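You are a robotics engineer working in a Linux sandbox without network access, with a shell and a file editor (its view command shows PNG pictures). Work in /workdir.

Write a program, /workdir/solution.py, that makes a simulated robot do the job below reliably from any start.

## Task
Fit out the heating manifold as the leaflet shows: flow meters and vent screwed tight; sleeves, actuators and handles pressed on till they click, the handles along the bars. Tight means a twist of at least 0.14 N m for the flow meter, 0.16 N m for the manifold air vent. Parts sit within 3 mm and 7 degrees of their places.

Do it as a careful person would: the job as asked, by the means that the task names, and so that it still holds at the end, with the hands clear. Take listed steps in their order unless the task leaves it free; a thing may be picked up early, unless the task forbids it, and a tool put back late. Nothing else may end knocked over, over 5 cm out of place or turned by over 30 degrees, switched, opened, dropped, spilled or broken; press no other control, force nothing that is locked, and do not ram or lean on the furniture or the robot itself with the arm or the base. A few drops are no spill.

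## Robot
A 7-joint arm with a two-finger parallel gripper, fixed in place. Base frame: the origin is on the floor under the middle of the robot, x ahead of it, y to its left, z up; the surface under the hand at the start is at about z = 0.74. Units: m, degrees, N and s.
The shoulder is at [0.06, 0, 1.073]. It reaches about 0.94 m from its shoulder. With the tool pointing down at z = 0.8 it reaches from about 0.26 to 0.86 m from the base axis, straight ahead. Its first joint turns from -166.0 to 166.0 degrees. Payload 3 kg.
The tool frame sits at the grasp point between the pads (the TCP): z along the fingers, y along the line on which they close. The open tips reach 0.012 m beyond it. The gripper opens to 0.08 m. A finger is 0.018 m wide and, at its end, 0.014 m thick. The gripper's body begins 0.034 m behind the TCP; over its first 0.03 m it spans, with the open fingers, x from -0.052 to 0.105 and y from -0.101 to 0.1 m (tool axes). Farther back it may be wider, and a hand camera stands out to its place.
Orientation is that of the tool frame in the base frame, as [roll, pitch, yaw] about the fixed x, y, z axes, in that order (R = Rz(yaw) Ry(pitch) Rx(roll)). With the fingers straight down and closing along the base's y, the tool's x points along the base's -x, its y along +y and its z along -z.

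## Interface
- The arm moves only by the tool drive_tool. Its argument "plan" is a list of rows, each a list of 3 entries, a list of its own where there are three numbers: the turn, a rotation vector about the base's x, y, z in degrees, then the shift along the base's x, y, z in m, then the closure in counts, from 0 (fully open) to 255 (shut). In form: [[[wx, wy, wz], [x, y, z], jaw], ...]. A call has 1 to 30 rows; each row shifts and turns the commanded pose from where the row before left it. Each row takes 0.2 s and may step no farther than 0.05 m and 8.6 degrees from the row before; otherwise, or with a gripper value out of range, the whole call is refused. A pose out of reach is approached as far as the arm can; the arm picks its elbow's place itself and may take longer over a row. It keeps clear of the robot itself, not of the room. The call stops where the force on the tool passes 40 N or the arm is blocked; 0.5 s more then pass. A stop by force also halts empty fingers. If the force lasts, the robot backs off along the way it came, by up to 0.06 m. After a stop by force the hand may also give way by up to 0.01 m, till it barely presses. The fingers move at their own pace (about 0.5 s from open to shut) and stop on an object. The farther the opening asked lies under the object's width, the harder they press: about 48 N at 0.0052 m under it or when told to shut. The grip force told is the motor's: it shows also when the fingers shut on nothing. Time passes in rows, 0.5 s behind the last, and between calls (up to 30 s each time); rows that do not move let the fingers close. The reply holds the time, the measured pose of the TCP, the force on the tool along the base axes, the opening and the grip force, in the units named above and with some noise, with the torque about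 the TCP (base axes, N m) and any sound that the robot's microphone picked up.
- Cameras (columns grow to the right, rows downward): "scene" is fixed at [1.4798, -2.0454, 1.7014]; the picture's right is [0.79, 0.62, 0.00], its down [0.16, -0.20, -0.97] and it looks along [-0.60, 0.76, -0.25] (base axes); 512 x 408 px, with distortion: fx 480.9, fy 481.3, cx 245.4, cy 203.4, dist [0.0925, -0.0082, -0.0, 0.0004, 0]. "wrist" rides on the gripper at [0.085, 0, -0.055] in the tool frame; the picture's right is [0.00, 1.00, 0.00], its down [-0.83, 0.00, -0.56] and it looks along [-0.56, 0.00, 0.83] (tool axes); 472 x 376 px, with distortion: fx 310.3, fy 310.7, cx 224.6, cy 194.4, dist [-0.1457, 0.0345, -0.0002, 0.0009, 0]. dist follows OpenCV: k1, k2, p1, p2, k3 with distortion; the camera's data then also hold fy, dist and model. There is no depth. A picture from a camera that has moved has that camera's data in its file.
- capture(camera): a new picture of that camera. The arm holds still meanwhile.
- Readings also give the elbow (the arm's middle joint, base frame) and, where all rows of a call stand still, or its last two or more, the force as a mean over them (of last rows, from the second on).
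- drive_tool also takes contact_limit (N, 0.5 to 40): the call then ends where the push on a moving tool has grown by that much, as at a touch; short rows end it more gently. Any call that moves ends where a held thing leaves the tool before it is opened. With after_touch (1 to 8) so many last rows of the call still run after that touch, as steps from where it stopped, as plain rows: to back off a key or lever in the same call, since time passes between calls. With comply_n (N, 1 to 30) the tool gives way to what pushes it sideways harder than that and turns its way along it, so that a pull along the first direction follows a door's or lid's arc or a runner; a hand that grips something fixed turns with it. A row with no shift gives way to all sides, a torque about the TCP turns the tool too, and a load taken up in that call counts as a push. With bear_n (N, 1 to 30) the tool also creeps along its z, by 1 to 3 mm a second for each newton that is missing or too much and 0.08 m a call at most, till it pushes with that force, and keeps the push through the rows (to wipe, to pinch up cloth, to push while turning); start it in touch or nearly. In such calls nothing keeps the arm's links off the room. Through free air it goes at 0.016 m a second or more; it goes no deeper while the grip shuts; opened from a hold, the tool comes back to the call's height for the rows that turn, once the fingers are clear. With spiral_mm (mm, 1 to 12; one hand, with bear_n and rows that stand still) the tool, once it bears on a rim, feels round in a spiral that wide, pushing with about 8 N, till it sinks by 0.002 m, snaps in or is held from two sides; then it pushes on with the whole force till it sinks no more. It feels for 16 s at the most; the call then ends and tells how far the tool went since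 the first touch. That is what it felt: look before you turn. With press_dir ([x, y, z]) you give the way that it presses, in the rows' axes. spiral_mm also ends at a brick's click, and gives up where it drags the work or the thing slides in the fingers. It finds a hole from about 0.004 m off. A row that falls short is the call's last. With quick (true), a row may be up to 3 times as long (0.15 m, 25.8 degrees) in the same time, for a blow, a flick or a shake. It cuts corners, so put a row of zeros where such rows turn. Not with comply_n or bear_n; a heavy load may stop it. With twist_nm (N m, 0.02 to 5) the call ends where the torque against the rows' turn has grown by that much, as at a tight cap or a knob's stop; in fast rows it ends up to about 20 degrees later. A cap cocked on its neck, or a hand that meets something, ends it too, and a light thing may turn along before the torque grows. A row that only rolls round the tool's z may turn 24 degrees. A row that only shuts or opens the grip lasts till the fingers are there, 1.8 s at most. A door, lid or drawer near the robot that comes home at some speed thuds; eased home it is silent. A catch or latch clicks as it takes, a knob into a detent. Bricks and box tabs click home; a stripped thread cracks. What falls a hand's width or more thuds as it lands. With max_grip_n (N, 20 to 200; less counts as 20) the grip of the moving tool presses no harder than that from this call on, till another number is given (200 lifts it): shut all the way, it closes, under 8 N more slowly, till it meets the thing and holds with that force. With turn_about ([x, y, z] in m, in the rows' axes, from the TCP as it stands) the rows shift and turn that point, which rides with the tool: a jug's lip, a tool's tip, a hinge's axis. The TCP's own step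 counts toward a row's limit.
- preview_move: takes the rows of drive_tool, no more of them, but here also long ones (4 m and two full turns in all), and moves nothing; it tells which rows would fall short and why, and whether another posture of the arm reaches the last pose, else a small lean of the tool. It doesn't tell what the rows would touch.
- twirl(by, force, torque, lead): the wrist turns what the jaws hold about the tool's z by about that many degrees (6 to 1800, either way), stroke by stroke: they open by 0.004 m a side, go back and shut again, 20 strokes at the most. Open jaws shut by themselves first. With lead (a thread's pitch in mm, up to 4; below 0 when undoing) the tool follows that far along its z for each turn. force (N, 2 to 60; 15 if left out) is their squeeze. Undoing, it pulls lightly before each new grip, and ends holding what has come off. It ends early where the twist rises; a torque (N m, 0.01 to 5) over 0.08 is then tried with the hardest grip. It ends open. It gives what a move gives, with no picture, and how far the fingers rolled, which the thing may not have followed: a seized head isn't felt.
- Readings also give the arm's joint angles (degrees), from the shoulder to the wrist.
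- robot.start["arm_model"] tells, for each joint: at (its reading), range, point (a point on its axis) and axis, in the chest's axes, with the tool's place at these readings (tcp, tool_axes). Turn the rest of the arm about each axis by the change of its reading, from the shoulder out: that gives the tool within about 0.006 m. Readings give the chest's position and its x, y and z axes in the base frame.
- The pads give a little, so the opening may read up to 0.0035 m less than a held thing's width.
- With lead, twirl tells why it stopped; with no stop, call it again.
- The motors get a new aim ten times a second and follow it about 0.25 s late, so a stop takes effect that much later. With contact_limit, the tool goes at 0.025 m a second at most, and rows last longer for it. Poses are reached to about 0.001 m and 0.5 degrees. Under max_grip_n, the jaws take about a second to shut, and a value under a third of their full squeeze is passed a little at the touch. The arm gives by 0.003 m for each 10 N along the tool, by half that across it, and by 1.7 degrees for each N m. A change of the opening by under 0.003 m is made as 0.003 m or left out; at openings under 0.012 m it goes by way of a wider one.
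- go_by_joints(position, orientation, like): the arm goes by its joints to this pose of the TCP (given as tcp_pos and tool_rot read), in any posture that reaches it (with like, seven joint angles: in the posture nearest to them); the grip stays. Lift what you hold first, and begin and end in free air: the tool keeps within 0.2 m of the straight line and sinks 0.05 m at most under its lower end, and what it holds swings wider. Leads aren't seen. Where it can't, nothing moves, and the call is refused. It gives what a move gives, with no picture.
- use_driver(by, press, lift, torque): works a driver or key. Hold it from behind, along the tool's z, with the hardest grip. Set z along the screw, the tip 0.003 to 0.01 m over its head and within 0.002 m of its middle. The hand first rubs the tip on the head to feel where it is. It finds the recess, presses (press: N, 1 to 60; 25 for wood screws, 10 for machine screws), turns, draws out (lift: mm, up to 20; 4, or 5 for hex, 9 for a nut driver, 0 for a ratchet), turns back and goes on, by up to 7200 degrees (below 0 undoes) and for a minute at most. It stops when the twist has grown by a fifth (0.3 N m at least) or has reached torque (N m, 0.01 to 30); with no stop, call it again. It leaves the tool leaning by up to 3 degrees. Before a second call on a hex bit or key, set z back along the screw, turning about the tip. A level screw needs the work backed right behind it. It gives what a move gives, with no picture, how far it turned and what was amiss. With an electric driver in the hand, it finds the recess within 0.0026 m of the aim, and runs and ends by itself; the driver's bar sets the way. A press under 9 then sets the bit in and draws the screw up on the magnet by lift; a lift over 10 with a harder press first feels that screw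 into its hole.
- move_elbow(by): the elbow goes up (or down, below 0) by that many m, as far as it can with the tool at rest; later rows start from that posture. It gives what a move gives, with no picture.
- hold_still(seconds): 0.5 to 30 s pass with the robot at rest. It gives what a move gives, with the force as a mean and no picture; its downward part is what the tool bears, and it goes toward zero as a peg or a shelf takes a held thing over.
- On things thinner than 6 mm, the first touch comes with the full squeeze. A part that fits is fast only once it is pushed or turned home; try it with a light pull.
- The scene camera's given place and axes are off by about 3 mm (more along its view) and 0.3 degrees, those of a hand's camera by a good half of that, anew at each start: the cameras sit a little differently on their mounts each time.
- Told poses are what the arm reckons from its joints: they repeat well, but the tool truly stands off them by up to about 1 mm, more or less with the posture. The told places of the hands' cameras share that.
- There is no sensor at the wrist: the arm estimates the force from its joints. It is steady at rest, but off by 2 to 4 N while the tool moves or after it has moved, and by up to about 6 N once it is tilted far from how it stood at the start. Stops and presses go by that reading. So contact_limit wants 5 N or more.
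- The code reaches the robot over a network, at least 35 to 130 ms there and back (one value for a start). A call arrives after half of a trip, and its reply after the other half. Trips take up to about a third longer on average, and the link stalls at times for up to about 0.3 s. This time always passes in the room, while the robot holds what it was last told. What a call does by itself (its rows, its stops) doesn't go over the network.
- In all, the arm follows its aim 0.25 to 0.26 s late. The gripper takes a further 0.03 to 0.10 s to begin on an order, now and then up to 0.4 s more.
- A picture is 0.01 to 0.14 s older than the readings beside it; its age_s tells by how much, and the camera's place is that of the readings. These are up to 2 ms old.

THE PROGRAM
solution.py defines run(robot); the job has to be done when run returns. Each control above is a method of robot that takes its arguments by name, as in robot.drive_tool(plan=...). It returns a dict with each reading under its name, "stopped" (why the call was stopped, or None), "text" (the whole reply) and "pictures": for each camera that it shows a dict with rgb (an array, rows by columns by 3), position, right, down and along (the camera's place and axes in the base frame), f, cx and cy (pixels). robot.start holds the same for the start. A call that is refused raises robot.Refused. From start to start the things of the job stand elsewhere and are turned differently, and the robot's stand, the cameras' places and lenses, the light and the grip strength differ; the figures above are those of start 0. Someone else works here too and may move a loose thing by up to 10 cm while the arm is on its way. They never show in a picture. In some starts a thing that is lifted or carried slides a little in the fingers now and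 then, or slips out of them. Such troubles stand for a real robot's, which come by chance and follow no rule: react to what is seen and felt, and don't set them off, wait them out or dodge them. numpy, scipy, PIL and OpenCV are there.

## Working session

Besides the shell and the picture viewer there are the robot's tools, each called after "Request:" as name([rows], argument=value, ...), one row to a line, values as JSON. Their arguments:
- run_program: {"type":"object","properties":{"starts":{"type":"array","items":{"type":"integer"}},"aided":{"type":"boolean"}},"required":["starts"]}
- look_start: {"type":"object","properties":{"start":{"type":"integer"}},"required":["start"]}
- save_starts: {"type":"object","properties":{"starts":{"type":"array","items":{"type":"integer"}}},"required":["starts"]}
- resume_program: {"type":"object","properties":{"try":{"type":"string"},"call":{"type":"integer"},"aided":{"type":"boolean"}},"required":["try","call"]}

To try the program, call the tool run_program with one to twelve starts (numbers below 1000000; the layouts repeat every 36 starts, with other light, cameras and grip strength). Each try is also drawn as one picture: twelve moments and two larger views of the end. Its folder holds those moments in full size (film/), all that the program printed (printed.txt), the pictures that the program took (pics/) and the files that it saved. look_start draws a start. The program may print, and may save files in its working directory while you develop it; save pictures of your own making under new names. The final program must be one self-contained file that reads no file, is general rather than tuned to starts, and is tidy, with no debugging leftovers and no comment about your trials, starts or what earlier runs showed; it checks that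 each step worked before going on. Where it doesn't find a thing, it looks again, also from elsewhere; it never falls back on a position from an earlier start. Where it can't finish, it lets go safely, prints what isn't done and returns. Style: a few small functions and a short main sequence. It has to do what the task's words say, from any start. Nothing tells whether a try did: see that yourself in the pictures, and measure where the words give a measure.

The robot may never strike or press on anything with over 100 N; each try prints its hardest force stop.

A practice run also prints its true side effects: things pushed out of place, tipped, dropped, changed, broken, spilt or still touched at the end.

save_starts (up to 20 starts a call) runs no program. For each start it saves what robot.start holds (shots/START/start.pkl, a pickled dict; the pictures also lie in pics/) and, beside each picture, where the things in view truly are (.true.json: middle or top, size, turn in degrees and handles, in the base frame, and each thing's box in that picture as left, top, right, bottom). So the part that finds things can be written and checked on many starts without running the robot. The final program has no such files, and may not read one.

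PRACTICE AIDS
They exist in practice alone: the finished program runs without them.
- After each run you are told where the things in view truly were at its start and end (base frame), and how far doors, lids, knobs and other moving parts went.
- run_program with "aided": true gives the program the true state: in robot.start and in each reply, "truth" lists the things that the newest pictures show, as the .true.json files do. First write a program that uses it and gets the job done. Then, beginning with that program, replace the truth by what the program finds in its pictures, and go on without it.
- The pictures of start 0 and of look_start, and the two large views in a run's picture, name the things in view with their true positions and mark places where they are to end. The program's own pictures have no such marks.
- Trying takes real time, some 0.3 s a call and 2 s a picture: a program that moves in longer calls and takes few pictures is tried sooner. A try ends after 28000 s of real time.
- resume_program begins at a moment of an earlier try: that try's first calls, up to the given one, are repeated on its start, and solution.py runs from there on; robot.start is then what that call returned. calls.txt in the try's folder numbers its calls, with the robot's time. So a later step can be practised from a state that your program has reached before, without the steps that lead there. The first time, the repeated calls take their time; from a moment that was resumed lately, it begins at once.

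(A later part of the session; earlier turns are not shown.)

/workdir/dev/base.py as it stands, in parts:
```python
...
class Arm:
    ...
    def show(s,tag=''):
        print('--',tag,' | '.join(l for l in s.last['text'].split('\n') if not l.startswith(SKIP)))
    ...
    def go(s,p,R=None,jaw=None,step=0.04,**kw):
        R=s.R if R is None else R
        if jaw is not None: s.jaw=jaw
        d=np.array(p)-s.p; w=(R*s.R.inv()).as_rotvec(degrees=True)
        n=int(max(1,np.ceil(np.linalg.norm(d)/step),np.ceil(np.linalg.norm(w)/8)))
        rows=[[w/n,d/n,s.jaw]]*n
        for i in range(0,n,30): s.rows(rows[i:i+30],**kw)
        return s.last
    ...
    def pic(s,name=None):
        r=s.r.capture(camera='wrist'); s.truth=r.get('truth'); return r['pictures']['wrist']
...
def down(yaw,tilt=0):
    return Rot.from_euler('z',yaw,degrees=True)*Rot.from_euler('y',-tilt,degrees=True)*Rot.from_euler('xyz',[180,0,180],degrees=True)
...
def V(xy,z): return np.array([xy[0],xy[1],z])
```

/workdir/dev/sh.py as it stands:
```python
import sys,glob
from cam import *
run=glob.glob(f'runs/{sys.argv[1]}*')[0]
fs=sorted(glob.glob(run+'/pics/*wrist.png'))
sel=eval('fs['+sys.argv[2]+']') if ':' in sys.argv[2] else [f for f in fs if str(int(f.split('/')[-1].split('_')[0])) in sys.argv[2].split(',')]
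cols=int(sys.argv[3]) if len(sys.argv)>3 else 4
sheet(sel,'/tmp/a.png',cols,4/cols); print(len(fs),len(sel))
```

```bash
cd /workdir; sed -e 's/| stops so far[^|]*//' -e "s/'size': [^]]*\], //" -e 's/the force on the tool changed.*got/TOUCH/' runs/006_start15/printed.txt | head -120; python3 dev/sh.py 006 -46:-22 6
```

```text
-- twirl clock: 120.5 | tcp_pos: [0.5827, -0.13, 0.8612] | tool_rot: [-179.9, -0.4, 99.1] | wrist_force: [-1.4, -0.2, -0.2] | mean force: [-1.37, -0.25, -0.13] | wrist_torque: [-0.03, -0.29, 0.03] | opening: 0.024 | grasp_force: 0.1 | fingers rolled: 707.0 | strokes: 6 | stopped: the twist at the wrist rose to the torque asked for
[8.5, 19.4, -21.9, 129.3, 13.6, 33.5, 57.3]
   TRUE {'name': 'flow meter', 'centre': [0.583, -0.13, 0.851], 'yaw': 7.0, 'tilt': 0, 'foot_top_z': [0.82, 0.882]}
-- twirl clock: 132.8 | tcp_pos: [0.5828, -0.1303, 0.8612] | tool_rot: [-179.9, -0.4, 77.7] | wrist_force: [-1.3, -1.5, -0.7] | mean force: [-1.25, -1.45, -0.61] | wrist_torque: [0.13, -0.2, 0.02] | opening: 0.0238 | grasp_force: 0.0 | fingers rolled: 16.0 | strokes: 2 | stopped: the twist at the wrist rose to the torque asked for
[12.0, 19.9, -25.2, 129.3, 15.9, 33.6, 77.0]
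   TRUE {'name': 'flow meter', 'centre': [0.583, -0.13, 0.851], 'yaw': 1.0, 'tilt': 0, 'foot_top_z': [0.82, 0.882]}
   settle [ 0.4 -1.1 -0.1]
   settle [ 0.2 -1.1 -0.1]
   settle [ 0.2 -1.1 -0.2]
-- grip clock: 146.4 | tcp_pos: [0.7633, 0.2182, 0.7879] | tool_rot: [-179.9, -0.1, -158.2] | wrist_force: [-1.1, 0.7, -0.1] | mean force: [-1.06, 0.83, 0.06] | wrist_torque: [-0.2, -0.14, 0.03] | opening: 0.034 | grasp_force: 40.4
   TRUE {'name': 'manifold air vent', 'centre': [0.763, 0.219, 0.931], 'yaw': -67.0, 'tilt': 1, 'foot_top_z': [0.898, 0.963]}
   TRUE {'name': 'manifold air vent', 'centre': [0.583, -0.24, 0.871], 'yaw': -90.0, 'tilt': 0, 'foot_top_z': [0.838, 0.904]}
-- above clock: 153.0 | tcp_pos: [0.5828, -0.2405, 0.8803] | tool_rot: [-179.8, 0.1, 179.8] | wrist_force: [-2.0, -1.2, -0.6] | wrist_torque: [0.12, -0.16, -0.02] | opening: 0.034 | grasp_force: 40.9
-- down clock: 154.5 | tcp_pos: [0.583, -0.2403, 0.8735] | tool_rot: [-179.8, 0.1, 179.8] | wrist_force: [-1.8, -1.0, 1.0] | wrist_torque: [0.05, -0.25, -0.06] | opening: 0.034 | grasp_force: 40.7 | stopped in row 4: TOUCH
   TRUE {'name': 'manifold air vent', 'centre': [0.583, -0.24, 0.864], 'yaw': -90.0, 'tilt': 1, 'foot_top_z': [0.832, 0.897]}
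-- bear 6 clock: 155.9 | tcp_pos: [0.583, -0.2403, 0.8735] | tool_rot: [-179.8, 0.1, 179.8] | wrist_force: [-2.9, -0.5, 5.0] | mean force: [-2.74, -0.57, 4.37] | wrist_torque: [0.07, -0.22, -0.04] | opening: 0.034 | grasp_force: 40.7
   TRUE {'name': 'manifold air vent', 'centre': [0.584, -0.24, 0.864], 'yaw': -90.0, 'tilt': 1, 'foot_top_z': [0.832, 0.897]}
-- twirl clock: 221.0 | tcp_pos: [0.5829, -0.2434, 0.8665] | tool_rot: [179.7, -0.2, 18.9] | wrist_force: [-1.4, 0.0, -0.9] | mean force: [-1.51, -0.03, -0.81] | wrist_torque: [-0.03, -0.25, 0.19] | opening: 0.052 | grasp_force: 0.1 | fingers rolled: 1060.0 | strokes: 7
[10.7, 27.2, -35.8, 121.0, 25.0, 38.8, 119.2]
   TRUE {'name': 'manifold air vent', 'centre': [0.583, -0.243, 0.853], 'yaw': -73.0, 'tilt': 0, 'foot_top_z': [0.821, 0.886]}
   TRUE {'name': 'manifold air vent', 'centre': [0.583, -0.243, 0.853], 'yaw': -73.0, 'tilt': 0, 'foot_top_z': [0.821, 0.886]}
   settle [-0.1  0.3  0. ]
   settle [-0.3  0.6 -0.3]
   settle [-0.3  0.6 -0.4]
-- grip clock: 234.8 | tcp_pos: [0.5597, -0.3935, 0.7636] | tool_rot: [-179.9, 0.1, -179.6] | wrist_force: [-2.4, 0.1, 0.3] | mean force: [-2.35, 0.16, 0.23] | wrist_torque: [-0.09, -0.33, 0.0] | opening: 0.0328 | grasp_force: 41.0
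   TRUE {'name': 'locking sleeve', 'centre': [0.56, -0.394, 0.932], 'yaw': -73.0, 'tilt': 0, 'foot_top_z': [0.917, 0.947]}
   TRUE {'name': 'locking sleeve', 'centre': [0.584, -0.13, 0.907], 'yaw': 18.0, 'tilt': 1, 'foot_top_z': [0.891, 0.922]}
-- above clock: 241.1 | tcp_pos: [0.5837, -0.1303, 0.9153] | tool_rot: [-179.9, -0.4, -89.6] | wrist_force: [-1.2, -0.5, 0.2] | wrist_torque: [-0.09, -0.14, -0.1] | opening: 0.0328 | grasp_force: 40.1
-- down clock: 244.1 | tcp_pos: [0.5838, -0.1309, 0.875] | tool_rot: [179.9, -0.3, -90.0] | wrist_force: [-1.5, -0.3, 0.0] | wrist_torque: [0.04, -0.17, 0.09] | opening: 0.0328 | grasp_force: 40.5 | stopped in row 12: TOUCH
   TRUE {'name': 'locking sleeve', 'centre': [0.584, -0.131, 0.867], 'yaw': 17.0, 'tilt': 0, 'foot_top_z': [0.852, 0.882]}
-- bear 8 clock: 245.5 | tcp_pos: [0.5838, -0.1309, 0.8749] | tool_rot: [180.0, -0.3, -90.0] | wrist_force: [-4.8, 0.5, 8.3] | mean force: [-4.41, 0.44, 7.66] | wrist_torque: [0.05, -0.12, 0.1] | opening: 0.0328 | grasp_force: 39.9
   TRUE {'name': 'locking sleeve', 'centre': [0.584, -0.131, 0.867], 'yaw': 17.0, 'tilt': 0, 'foot_top_z': [0.851, 0.882]}
-- bear 15 clock: 246.9 | tcp_pos: [0.5834, -0.1307, 0.8563] | tool_rot: [180.0, -0.3, -90.0] | wrist_force: [-1.6, -0.3, -0.1] | mean force: [-1.9, -0.23, 1.05] | wrist_torque: [-0.09, -0.32, 0.0] | opening: 0.0328 | grasp_force: 40.8
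   TRUE {'name': 'locking sleeve', 'centre': [0.583, -0.131, 0.848], 'yaw': 17.0, 'tilt': 0, 'foot_top_z': [0.833, 0.863]}
-- bear 22 clock: 248.1 | tcp_pos: [0.5834, -0.1305, 0.8479] | tool_rot: [179.9, -0.3, -90.0] | wrist_force: [-2.6, -0.4, 1.1] | mean force: [-1.84, -0.41, 1.59] | wrist_torque: [0.03, -0.36, 0.03] | opening: 0.0328 | grasp_force: 40.5 | stopped in row 3: the force on the tool passed its limit at 40 N (the readings are from after the stop); the commanded pose is now the measured one
   TRUE {'name': 'locking sleeve', 'centre': [0.583, -0.131, 0.839], 'yaw': 17.0, 'tilt': 0, 'foot_top_z': [0.824, 0.855]}
-- bear 30 clock: 249.5 | tcp_pos: [0.5836, -0.1304, 0.8478] | tool_rot: [-179.8, -0.2, -89.9] | wrist_force: [-14.4, 2.7, 30.2] | mean force: [-11.58, 1.96, 23.52] | wrist_torque: [0.06, -0.26, 0.13] | opening: 0.0328 | grasp_force: 40.2 
   TRUE {'name': 'locking sleeve', 'centre': [0.583, -0.13, 0.839], 'yaw': 17.0, 'tilt': 0, 'foot_top_z': [0.824, 0.854]}
   TRUE {'name': 'locking sleeve', 'centre': [0.583, -0.13, 0.836], 'yaw': 15.0, 'tilt': 0, 'foot_top_z': [0.821, 0.851]}
   settle [1.  1.2 9.9]
   settle [1.  1.4 9.6]
   settle [1.  1.4 9.6]
-- grip clock: 262.5 | tcp_pos: [0.7027, -0.3378, 0.7846] | tool_rot: [177.3, 0.5, -179.8] | wrist_force: [-5.8, 3.6, 17.6] | mean force: [-5.85, 3.87, 17.86] | wrist_torque: [1.31, -0.17, 0.25] | opening: 0.04 | grasp_force: 39.7 
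   TRUE {'name': 'valve actuator', 'centre': [0.7, -0.339, 0.921], 'yaw': -124.0, 'tilt': 3, 'foot_top_z': [0.892, 0.95]}
   TRUE {'name': 'valve actuator', 'centre': [0.688, -0.132, 0.878], 'yaw': -34.0, 'tilt': 2, 'foot_top_z': [0.85, 0.907]}
-- above clock: 268.8 | tcp_pos: [0.6873, -0.1308, 0.8952] | tool_rot: [-179.9, 0.2, -89.9] | wrist_force: [-1.0, 0.4, -1.7] | wrist_torque: [-0.1, -0.2, -0.02] | opening: 0.04 | grasp_force: 39.7 
-- down clock: 270.8 | tcp_pos: [0.6872, -0.1309, 0.8766] | tool_rot: [-180.0, 0.0, -89.6] | wrist_force: [-1.9, -0.7, -0.8] | wrist_torque: [0.06, -0.09, -0.04] | opening: 0.04 | grasp_force: 39.1 | stopped in row 7: TOUCH
   TRUE {'name': 'valve actuator', 'centre': [0.688, -0.132, 0.86], 'yaw': -34.0, 'tilt': 2, 'foot_top_z': [0.831, 0.888]}
-- bear 8 clock: 272.2 | tcp_pos: [0.6875, -0.131, 0.8765] | tool_rot: [179.8, 0.1, -89.6] | wrist_force: [-4.1, -0.1, 8.1] | mean force: [-3.82, -0.19, 6.77] | wrist_torque: [0.14, 0.11, -0.01] | opening: 0.04 | grasp_force: 39.5 
   TRUE {'name': 'valve actuator', 'centre': [0.688, -0.132, 0.86], 'yaw': -34.0, 'tilt': 1, 'foot_top_z': [0.831, 0.888]}
-- bear 15 clock: 273.6 | tcp_pos: [0.6878, -0.1313, 0.8761] | tool_rot: [180.0, 0.0, -89.5] | wrist_force: [-3.6, -1.3, 13.3] | mean force: [-3.42, -1.14, 12.66] | wrist_torque: [0.06, 0.13, 0.06] | opening: 0.04 | grasp_force: 39.0 
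   TRUE {'name': 'valve actuator', 'centre': [0.688, -0.133, 0.859], 'yaw': -34.0, 'tilt': 2, 'foot_top_z': [0.831, 0.888]}
-- bear 22 clock: 275.0 | tcp_pos: [0.6875, -0.1308, 0.8654] | tool_rot: [180.0, -0.2, -89.6] | wrist_force: [-1.8, -0.7, 0.1] | mean force: [-4.19, -1.29, 16.32] | wrist_torque: [0.01, -0.27, -0.04] | opening: 0.0402 | grasp_force: 39.8 
   TRUE {'name': 'valve actuator', 'centre': [0.687, -0.132, 0.849], 'yaw': -34.0, 'tilt': 4, 'foot_top_z': [0.82, 0.879]}
-- bear 30 clock: 276.4 | tcp_pos: [0.687, -0.1289, 0.8627] | tool_rot: [-179.7, -0.6, -89.6] | wrist_force: [-13.8, 5.3, 28.7] | mean force: [-10.54, 2.75, 22.1] | wrist_torque: [-0.15, -0.13, 0.13] | opening: 0.0402 | grasp_force: 40.4 | heard: snap 
   TRUE {'name': 'valve actuator', 'centre': [0.687, -0.13, 0.848], 'yaw': -34.0, 'tilt': 0, 'foot_top_z': [0.82, 0.875]}
   TRUE {'name': 'valve actuator', 'centre': [0.687, -0.13, 0.848], 'yaw': -34.0, 'tilt': 0, 'foot_top_z': [0.82, 0.875]}
   settle [0.5 0.2 0.2]
   settle [0.3 0.1 0.1]
   settle [0.3 0.2 0.1]
-- grip clock: 289.2 | tcp_pos: [0.7383, 0.2822, 0.7721] | tool_rot: [-179.9, -0.1, -158.0] | wrist_force: [-1.9, -0.6, -0.8] | mean force: [-1.88, -0.63, -0.75] | wrist_torque: [-0.05, -0.29, 0.12] | opening: 0.0376 | grasp_force: 38.7 
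   TRUE {'name': 'blue thermometer', 'centre': [0.738, 0.281, 0.926], 'yaw': -68.0, 'tilt': 1, 'foot_top_z': [0.911, 0.941]}
   TRUE {'name': 'blue thermometer', 'centre': [0.687, -0.019, 0.855], 'yaw': 180.0, 'tilt': 0, 'foot_top_z': [0.841, 0.87]}
-- above clock: 296.4 | tcp_pos: [0.6873, -0.0202, 0.8699] | tool_rot: [180.0, 0.0, 89.7] | wrist_force: [-1.9, -1.3, 0.0] | wrist_torque: [0.14, -0.29, -0.07] | opening: 0.0376 | grasp_force: 39.4 
-- down clock: 298.7 | tcp_pos: [0.6871, -0.0191, 0.8459] | tool_rot: [-179.9, -0.4, 90.3] | wrist_force: [-2.3, -1.4, 1.2] | wrist_torque: [0.17, -0.43, 0.11] | opening: 0.0378 | grasp_force: 39.2 | stopped in row 8: TOUCH
   TRUE {'name': 'blue thermometer', 'centre': [0.687, -0.019, 0.832], 'yaw': -180.0, 'tilt': 0, 'foot_top_z': [0.817, 0.846]}
-- bear 8 clock: 300.1 | tcp_pos: [0.6873, -0.0187, 0.8459] | tool_rot: [-179.9, -0.4, 90.3] | wrist_force: [-5.2, -0.8, 7.3] | mean force: [-4.45, -1.17, 7.03] | wrist_torque: [0.12, -0.48, 0.06] | opening: 0.0378 | grasp_force: 39.2 
   TRUE {'name': 'blue thermometer', 'centre': [0.688, -0.018, 0.832], 'yaw': -180.0, 'tilt': 0, 'foot_top_z': [0.817, 0.846]}
-- bear 15 clock: 301.5 | tcp_pos: [0.6873, -0.0187, 0.8459] | tool_rot: [-179.9, -0.5, 90.3] | wrist_force: [-9.3, 0.2, 16.6] | mean force: [-7.64, -0.92, 14.23] | wrist_torque: [0.05, -0.29, 0.11] | opening: 0.0378 | grasp_force: 38.9 
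   TRUE {'name': 'blue thermometer', 'centre': [0.688, -0.018, 0.832], 'yaw': -180.0, 'tilt': 0, 'foot_top_z': [0.817, 0.846]}
   TRUE {'name': 'blue thermometer', 'centre': [0.688, -0.018, 0.831], 'yaw': -180.0, 'tilt': 0, 'foot_top_z': [0.817, 0.846]}
   settle [ 0.5 -0.1  0.6]
   settle [ 0.6 -0.1  0.6]
   settle [ 0.6 -0.1  0.6]
-- grip clock: 314.1 | tcp_pos: [0.4955, -0.3711, 0.7545] | tool_rot: [-179.9, 0.2, 101.9] | wrist_force: [-0.8, -0.3, 0.4] | mean force: [-0.71, -0.23, 0.42] | wrist_torque: [0.01, -0.21, 0.0] | opening: 0.0192 | grasp_force: 39.2 
   TRUE {'name': 'blue butterfly handle', 'centre': [0.495, -0.371, 0.937], 'yaw': -78.0, 'tilt': 0, 'foot_top_z': [0.926, 0.948]}
   TRUE {'name': 'blue butterfly handle', 'centre': [0.688, 0.045, 0.852], 'yaw': -90.0, 'tilt': 0, 'foot_top_z': [0.841, 0.863]}
-- above clock: 320.9 | tcp_pos: [0.6875, 0.0442, 0.8552] | tool_rot: [-179.8, 0.1, 90.2] | wrist_force: [-2.4, -0.4, 0.2] | wrist_torque: [-0.05, -0.38, -0.05] | opening: 0.0192 | grasp_force: 39.8 
-- down clock: 322.8 | tcp_pos: [0.6872, 0.0444, 0.8397] | tool_rot: [-179.8, 0.1, 89.8] | wrist_force: [-1.8, -0.4, 0.8] | wrist_torque: [0.13, -0.36, -0.05] | opening: 0.0192 | grasp_force: 39.5 | stopped in row 6: TOUCH
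   TRUE {'name': 'blue butterfly handle', 'centre': [0.687, 0.045, 0.836], 'yaw': -90.0, 'tilt': 0, 'foot_top_z': [0.825, 0.847]}
-- bear 8 clock: 324.2 | tcp_pos: [0.6872, 0.0443, 0.8396] | tool_rot: [-179.9, 0.1, 89.8] | wrist_force: [-1.7, -0.3, 7.5] | mean force: [-1.99, -0.32, 6.72] | wrist_torque: [0.13, -0.33, -0.03] | opening: 0.0192 | grasp_force: 39.1 
   TRUE {'name': 'blue butterfly handle', 'centre': [0.687, 0.045, 0.836], 'yaw': -90.0, 'tilt': 0, 'foot_top_z': [0.825, 0.847]}
-- bear 15 clock: 325.6 | tcp_pos: [0.6874, 0.0442, 0.8396] | tool_rot: [-180.0, 0.0, 89.8] | wrist_force: [-4.6, -0.5, 13.8] | mean force: [-4.58, -0.5, 14.13] | wrist_torque: [0.12, -0.26, -0.04] | opening: 0.0192 | grasp_force: 39.3 
   TRUE {'name': 'blue butterfly handle', 'centre': [0.687, 0.045, 0.836], 'yaw': -90.0, 'tilt': 0, 'foot_top_z': [0.825, 0.847]}
-- bear 22 clock: 327.1 | tcp_pos: [0.6874, 0.0441, 0.8394] | tool_rot: [-180.0, 0.0, 89.8] | wrist_force: [-8.1, -0.6, 22.2] | mean force: [-7.75, -0.58, 21.17] | wrist_torque: [0.11, -0.21, -0.05] | opening: 0.0192 | grasp_force: 39.7 
   TRUE {'name': 'blue butterfly handle', 'centre': [0.687, 0.045, 0.836], 'yaw': -90.0, 'tilt': 0, 'foot_top_z': [0.825, 0.847]}
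-- bear 30 clock: 328.5 | tcp_pos: [0.6868, 0.0442, 0.8386] | tool_rot: [179.9, 0.0, 89.8] | wrist_force: [-12.3, -0.9, 28.9] | mean force: [-11.62, -0.9, 27.94] | wrist_torque: [0.07, -0.18, -0.01] | opening: 0.0192 | grasp_force: 39.5 | heard: snap 
   TRUE {'name': 'blue butterfly handle', 'centre': [0.687, 0.045, 0.835], 'yaw': -90.0, 'tilt': 0, 'foot_top_z': [0.824, 0.846]}
   TRUE {'name': 'blue butterfly handle', 'centre': [0.687, 0.045, 0.835], 'yaw': -90.0, 'tilt': 0, 'foot_top_z': [0.824, 0.846]}
44 22
```

View /tmp/a.png

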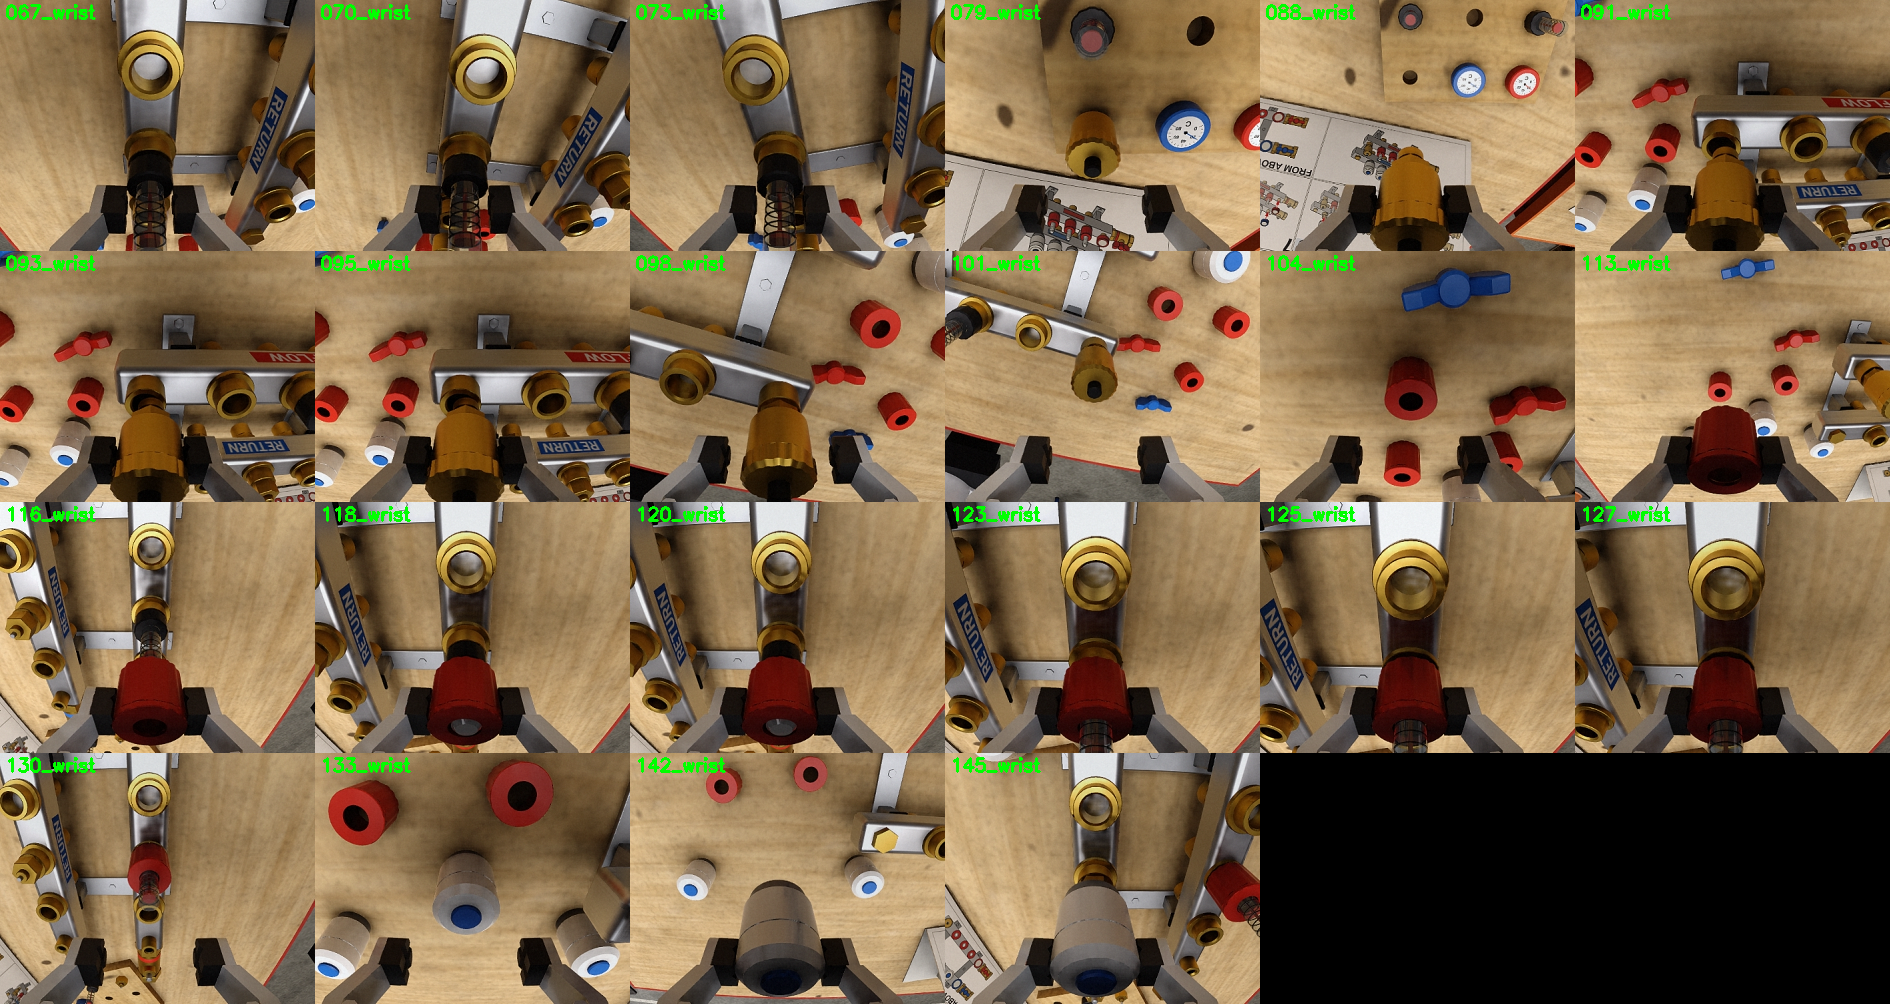

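```bash
cd /workdir; cat dev/base.py > solution.py; cat >> solution.py <<'E'
def run(robot):
    a=Arm(robot)
    a.go(V(a.p,1.15))
    for az in (25,0,50,-25):
        R=down(az,-12); c=np.array([0.06+0.47*np.cos(np.radians(az)),0.47*np.sin(np.radians(az))])
        a.go(V(c,1.22),R); a.show(str(az)); print(a.last['joint angles']); a.pic(); print('TRUTH',json.dumps(a.truth))
E
```

```text
(no output)
```

Request:
run_program(starts=[0,1,3,5,6,7,8,11,13,16], aided=true)

```text
start 0: the program ran to its end; ended at 13 s after 9 calls; force stops 0; side effects: none; picture: runs/007_start0/film.png
truly, at the start (base frame, m): valve insert middle [0.163, 0.484, 0.761], turned -14.0 degrees; valve insert middle [0.229, 0.467, 0.761], turned 3.0 degrees; valve insert middle [0.295, 0.45, 0.761], turned 20.0 degrees; red thermometer middle [0.197, 0.616, 0.757], turned -14.0 degrees; blue thermometer middle [0.263, 0.599, 0.757], turned -14.0 degrees; valve actuator middle [0.794, 0.345, 0.767], turned -76.0 degrees; flow meter middle [0.18, 0.55, 0.777], turned -14.0 degrees; locking sleeve middle [0.635, 0.18, 0.755], turned -66.0 degrees; valve actuator middle [0.79, 0.219, 0.767], turned -72.0 degrees; flow meter middle [0.246, 0.533, 0.777], turned -14.0 degrees; locking sleeve middle [0.71, 0.245, 0.755], turned -79.0 degrees; valve actuator middle [0.88, 0.298, 0.767], turned -61.0 degrees; flow meter middle [0.312, 0.516, 0.777], turned -14.0 degrees; locking sleeve middle [0.64, 0.087, 0.755], turned -36.0 degrees; manifold air vent middle [0.329, 0.582, 0.778], turned -14.0 degrees; red butterfly handle middle [0.51, 0.155, 0.751], turned -64.0 degrees
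truly, at the end (base frame, m): valve actuator middle [0.794, 0.345, 0.767], turned -76.0 degrees; locking sleeve middle [0.635, 0.18, 0.755], turned -66.0 degrees; valve actuator middle [0.79, 0.219, 0.767], turned -72.0 degrees; locking sleeve middle [0.71, 0.245, 0.755], turned -79.0 degrees; valve actuator middle [0.88, 0.298, 0.767], turned -61.0 degrees; locking sleeve middle [0.64, 0.087, 0.755], turned -36.0 degrees; manifold air vent middle [0.329, 0.582, 0.778], turned -14.0 degrees; red butterfly handle middle [0.51, 0.155, 0.751], turned -64.0 degrees; blue butterfly handle middle [0.636, -0.009, 0.751], turned -67.0 degrees
062], "yaw": -14.0, "tilt": 0, "foot_top_z": [0.746, 0.808]}, {"name": "locking sleeve", "centre": [0.71, 0.245, 0.755], "size": [0.034, 0.034, 0.03], "yaw": -79.0, "tilt": 0, "foot_top_z": [0.74, 0.77]}, {"name": "valve actuator", "centre": [0.88, 0.298, 0.767], "size": [0.041, 0.041, 0.055], "yaw": -61.0, "tilt": 0, "foot_top_z": [0.74, 0.795]}, {"name": "flow meter", "centre": [0.312, 0.516, 0.777], "size": [0.025, 0.025, 0.062], "yaw": -14.0, "tilt": 0, "foot_top_z": [0.746, 0.808]}, {"name": "locking sleeve", "centre": [0.64, 0.087, 0.755], "size": [0.034, 0.034, 0.03], "yaw": -36.0, "tilt": 0, "foot_top_z": [0.74, 0.77]}, {"name": "manifold air vent", "centre": [0.329, 0.582, 0.778], "size": [0.034, 0.034, 0.065], "yaw": -14.0, "tilt": 0, "foot_top_z": [0.746, 0.811]}, {"name": "red butterfly handle", "centre": [0.51, 0.155, 0.751], "size": [0.056, 0.02, 0.022], "yaw": -64.0, "tilt": 0, "foot_top_z": [0.74, 0.762]}]
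-- -25 clock: 12.7 | tcp_pos: [0.4863, -0.1989, 1.2201] | tool_rot: [179.8, -11.7, 154.9] | wrist_force: [1.1, -1.2, 0.9] | wrist_torque: [0.05, 0.17, 0.06] | opening: 0.08 | grasp_force: 0.1
[49.3, -21.7, -62.1, 103.5, -15.9, 98.5, 15.3]
TRUTH [{"name": "valve actuator", "centre": [0.794, 0.345, 0.767], "size": [0.041, 0.041, 0.055], "yaw": -76.0, "tilt": 0, "foot_top_z": [0.74, 0.795]}, {"name": "locking sleeve", "centre": [0.635, 0.18, 0.755], "size": [0.034, 0.034, 0.03], "yaw": -66.0, "tilt": 0, "foot_top_z": [0.74, 0.77]}, {"name": "valve actuator", "centre": [0.79, 0.219, 0.767], "size": [0.041, 0.041, 0.055], "yaw": -72.0, "tilt": 0, "foot_top_z": [0.74, 0.795]}, {"name": "locking sleeve", "centre": [0.71, 0.245, 0.755], "size": [0.034, 0.034, 0.03], "yaw": -79.0, "tilt": 0, "foot_top_z": [0.74, 0.77]}, {"name": "valve actuator", "centre": [0.88, 0.298, 0.767], "size": [0.041, 0.041, 0.055], "yaw": -61.0, "tilt": 0, "foot_top_z": [0.74, 0.795]}, {"name": "locking sleeve", "centre": [0.64, 0.087, 0.755], "size": [0.034, 0.034, 0.03], "yaw": -36.0, "tilt": 0, "foot_top_z": [0.74, 0.77]}, {"name": "manifold air vent", "centre": [0.329, 0.582, 0.778], "size": [0.034, 0.034, 0.065], "yaw": -14.0, "tilt": 0, "foot_top_z": [0.746, 0.811]}, {"name": "red butterfly handle", "centre": [0.51, 0.155, 0.751], "size": [0.056, 0.02, 0.022], "yaw": -64.0, "tilt": 0, "foot_top_z": [0.74, 0.762]}, {"name": "blue butterfly handle", "centre": [0.636, -0.009, 0.751], "size": [0.056, 0.02, 0.022], "yaw": -67.0, "tilt": 0, "foot_top_z": [0.74, 0.762]}]

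start 1: the program ran to its end; ended at 11 s after 9 calls; force stops 0; side effects: none; picture: runs/007_start1/film.png
truly, at the start (base frame, m): valve insert middle [0.488, 0.212, 0.761], turned -74.0 degrees; valve insert middle [0.506, 0.147, 0.761], turned -57.0 degrees; valve insert middle [0.525, 0.081, 0.761], turned -40.0 degrees; red thermometer middle [0.618, 0.249, 0.757], turned -74.0 degrees; blue thermometer middle [0.637, 0.184, 0.757], turned -74.0 degrees; valve actuator middle [0.819, -0.226, 0.767], turned -118.0 degrees; flow meter middle [0.553, 0.231, 0.777], turned -74.0 degrees; locking sleeve middle [0.54, -0.27, 0.755], turned -60.0 degrees; valve actuator middle [0.776, -0.441, 0.767], turned -68.0 degrees; flow meter middle [0.572, 0.165, 0.777], turned -74.0 degrees; locking sleeve middle [0.687, -0.344, 0.755], turned -115.0 degrees; valve actuator middle [0.846, -0.416, 0.767], turned -119.0 degrees; flow meter middle [0.59, 0.1, 0.777], turned -74.0 degrees; locking sleeve middle [0.61, -0.368, 0.755], turned -76.0 degrees; manifold air vent middle [0.656, 0.119, 0.778], turned -74.0 degrees; red butterfly handle middle [0.435, -0.301, 0.751], turned -94.0 degrees
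truly, at the end (base frame, m): valve insert middle [0.488, 0.212, 0.761], turned -74.0 degrees; valve insert middle [0.506, 0.147, 0.761], turned -57.0 degrees; valve insert middle [0.525, 0.081, 0.761], turned -40.0 degrees; red thermometer middle [0.618, 0.249, 0.757], turned -74.0 degrees; blue thermometer middle [0.637, 0.184, 0.757], turned -74.0 degrees; valve actuator middle [0.819, -0.226, 0.767], turned -118.0 degrees; flow meter middle [0.553, 0.231, 0.777], turned -74.0 degrees; locking sleeve middle [0.54, -0.27, 0.755], turned -60.0 degrees; valve actuator middle [0.776, -0.441, 0.767], turned -68.0 degrees; flow meter middle [0.572, 0.165, 0.777], turned -74.0 degrees; locking sleeve middle [0.687, -0.344, 0.755], turned -115.0 degrees; valve actuator middle [0.846, -0.416, 0.767], turned -119.0 degrees; flow meter middle [0.59, 0.1, 0.777], turned -74.0 degrees; locking sleeve middle [0.61, -0.368, 0.755], turned -76.0 degrees; manifold air vent middle [0.656, 0.119, 0.778], turned -74.0 degrees; red butterfly handle middle [0.435, -0.301, 0.751], turned -94.0 degrees
, 154.9] | wrist_force: [-1.0, 0.2, 0.1] | wrist_torque: [0.06, -0.01, -0.02] | opening: 0.0799 | grasp_force: 0.1
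[13.9, -10.0, -35.5, 103.8, -4.6, 96.4, 4.5]
TRUTH [{"name": "valve insert", "centre": [0.488, 0.212, 0.761], "size": [0.024, 0.02, 0.036], "yaw": -74.0, "tilt": 0, "foot_top_z": [0.743, 0.779]}, {"name": "valve insert", "centre": [0.506, 0.147, 0.761], "size": [0.024, 0.02, 0.036], "yaw": -57.0, "tilt": 0, "foot_top_z": [0.743, 0.779]}, {"name": "valve insert", "centre": [0.525, 0.081, 0.761], "size": [0.024, 0.02, 0.036], "yaw": -40.0, "tilt": 0, "foot_top_z": [0.743, 0.779]}, {"name": "red thermometer", "centre": [0.618, 0.249, 0.757], "size": [0.039, 0.039, 0.029], "yaw": -74.0, "tilt": 0, "foot_top_z": [0.743, 0.772]}, {"name": "blue thermometer", "centre": [0.637, 0.184, 0.757], "size": [0.039, 0.039, 0.029], "yaw": -74.0, "tilt": 0, "foot_top_z": [0.743, 0.772]}, {"name": "valve actuator", "centre": [0.819, -0.226, 0.767], "size": [0.041, 0.041, 0.055], "yaw": -118.0, "tilt": 0, "foot_top_z": [0.74, 0.795]}, {"name": "flow meter", "centre": [0.553, 0.231, 0.777], "size": [0.025, 0.025, 0.062], "yaw": -74.0, "tilt": 0, "foot_top_z": [0.746, 0.808]}, {"name": "locking sleeve", "centre": [0.54, -0.27, 0.755], "size": [0.034, 0.034, 0.03], "yaw": -60.0, "tilt": 0, "foot_top_z": [0.74, 0.77]}, {"name": "valve actuator", "centre": [0.776, -0.441, 0.767], "size": [0.041, 0.041, 0.055], "yaw": -68.0, "tilt": 0, "foot_top_z": [0.74, 0.795]}, {"name": "flow meter", "centre": [0.572, 0.165, 0.777], "size": [0.025, 0.025, 0.062], "yaw": -74.0, "tilt": 0, "foot_top_z": [0.746, 0.808]}, {"name": "locking sleeve", "centre": [0.687, -0.344, 0.755], "size": [0.034, 0.034, 0.03], "yaw": -115.0, "tilt": 0, "foot_top_z": [0.74, 0.77]}, {"name": "valve actuator", "centre": [0.846, -0.416, 0.767], "size": [0.041, 0.041, 0.055], "yaw": -119.0, "tilt": 0, "foot_top_z": [0.74, 0.795]}, {"name":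 "flow meter", "centre": [0.59, 0.1, 0.777], "size": [0.025, 0.025, 0.062], "yaw": -74.0, "tilt": 0, "foot_top_z": [0.746, 0.808]}, {"name": "locking sleeve", "centre": [0.61, -0.368, 0.755], "size": [0.034, 0.034, 0.03], "yaw": -76.0, "tilt": 0, "foot_top_z": [0.74, 0.77]}, {"name": "manifold air vent", "centre": [0.656, 0.119, 0.778], "size": [0.034, 0.034, 0.065], "yaw": -74.0, "tilt": 0, "foot_top_z": [0.746, 0.811]}, {"name": "red butterfly handle", "centre": [0.435, -0.301, 0.751], "size": [0.056, 0.02, 0.022], "yaw": -94.0, "tilt": 0, "foot_top_z": [0.74, 0.762]}]

start 3: the program ran to its end; ended at 14 s after 9 calls; force stops 0; side effects: none; picture: runs/007_start3/film.png
truly, at the start (base frame, m): valve insert middle [0.253, 0.591, 0.761], turned -37.0 degrees; valve insert middle [0.307, 0.55, 0.761], turned -20.0 degrees; valve insert middle [0.362, 0.51, 0.761], turned -3.0 degrees; red thermometer middle [0.334, 0.7, 0.757], turned -37.0 degrees; blue thermometer middle [0.388, 0.66, 0.757], turned -37.0 degrees; valve actuator middle [0.749, 0.351, 0.767], turned -77.0 degrees; flow meter middle [0.293, 0.646, 0.777], turned -37.0 degrees; locking sleeve middle [0.596, 0.167, 0.755], turned -32.0 degrees; valve actuator middle [0.801, 0.275, 0.767], turned -77.0 degrees; flow meter middle [0.348, 0.605, 0.777], turned -37.0 degrees; locking sleeve middle [0.717, 0.23, 0.755], turned -30.0 degrees; valve actuator middle [0.838, 0.205, 0.767], turned -37.0 degrees; flow meter middle [0.402, 0.565, 0.777], turned -37.0 degrees; locking sleeve middle [0.77, 0.139, 0.755], turned -16.0 degrees; manifold air vent middle [0.443, 0.619, 0.778], turned -37.0 degrees; red butterfly handle middle [0.533, 0.111, 0.751], turned -19.0 degrees
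truly, at the end (base frame, m): valve actuator middle [0.749, 0.351, 0.767], turned -77.0 degrees; locking sleeve middle [0.596, 0.167, 0.755], turned -32.0 degrees; valve actuator middle [0.801, 0.275, 0.767], turned -77.0 degrees; flow meter middle [0.348, 0.605, 0.777], turned -37.0 degrees; locking sleeve middle [0.717, 0.23, 0.755], turned -30.0 degrees; valve actuator middle [0.838, 0.205, 0.767], turned -37.0 degrees; flow meter middle [0.402, 0.565, 0.777], turned -37.0 degrees; locking sleeve middle [0.77, 0.139, 0.755], turned -16.0 degrees; manifold air vent middle [0.443, 0.619, 0.778], turned -37.0 degrees; red butterfly handle middle [0.533, 0.111, 0.751], turned -19.0 degrees; blue butterfly handle middle [0.657, 0.129, 0.751], turned -56.0 degrees
], "yaw": -37.0, "tilt": 0, "foot_top_z": [0.74, 0.795]}, {"name": "flow meter", "centre": [0.402, 0.565, 0.777], "size": [0.025, 0.025, 0.062], "yaw": -37.0, "tilt": 0, "foot_top_z": [0.746, 0.808]}, {"name": "locking sleeve", "centre": [0.77, 0.139, 0.755], "size": [0.034, 0.034, 0.03], "yaw": -16.0, "tilt": 0, "foot_top_z": [0.74, 0.77]}, {"name": "manifold air vent", "centre": [0.443, 0.619, 0.778], "size": [0.034, 0.034, 0.065], "yaw": -37.0, "tilt": 0, "foot_top_z": [0.746, 0.811]}, {"name": "red butterfly handle", "centre": [0.533, 0.111, 0.751], "size": [0.056, 0.02, 0.022], "yaw": -19.0, "tilt": 0, "foot_top_z": [0.74, 0.762]}]
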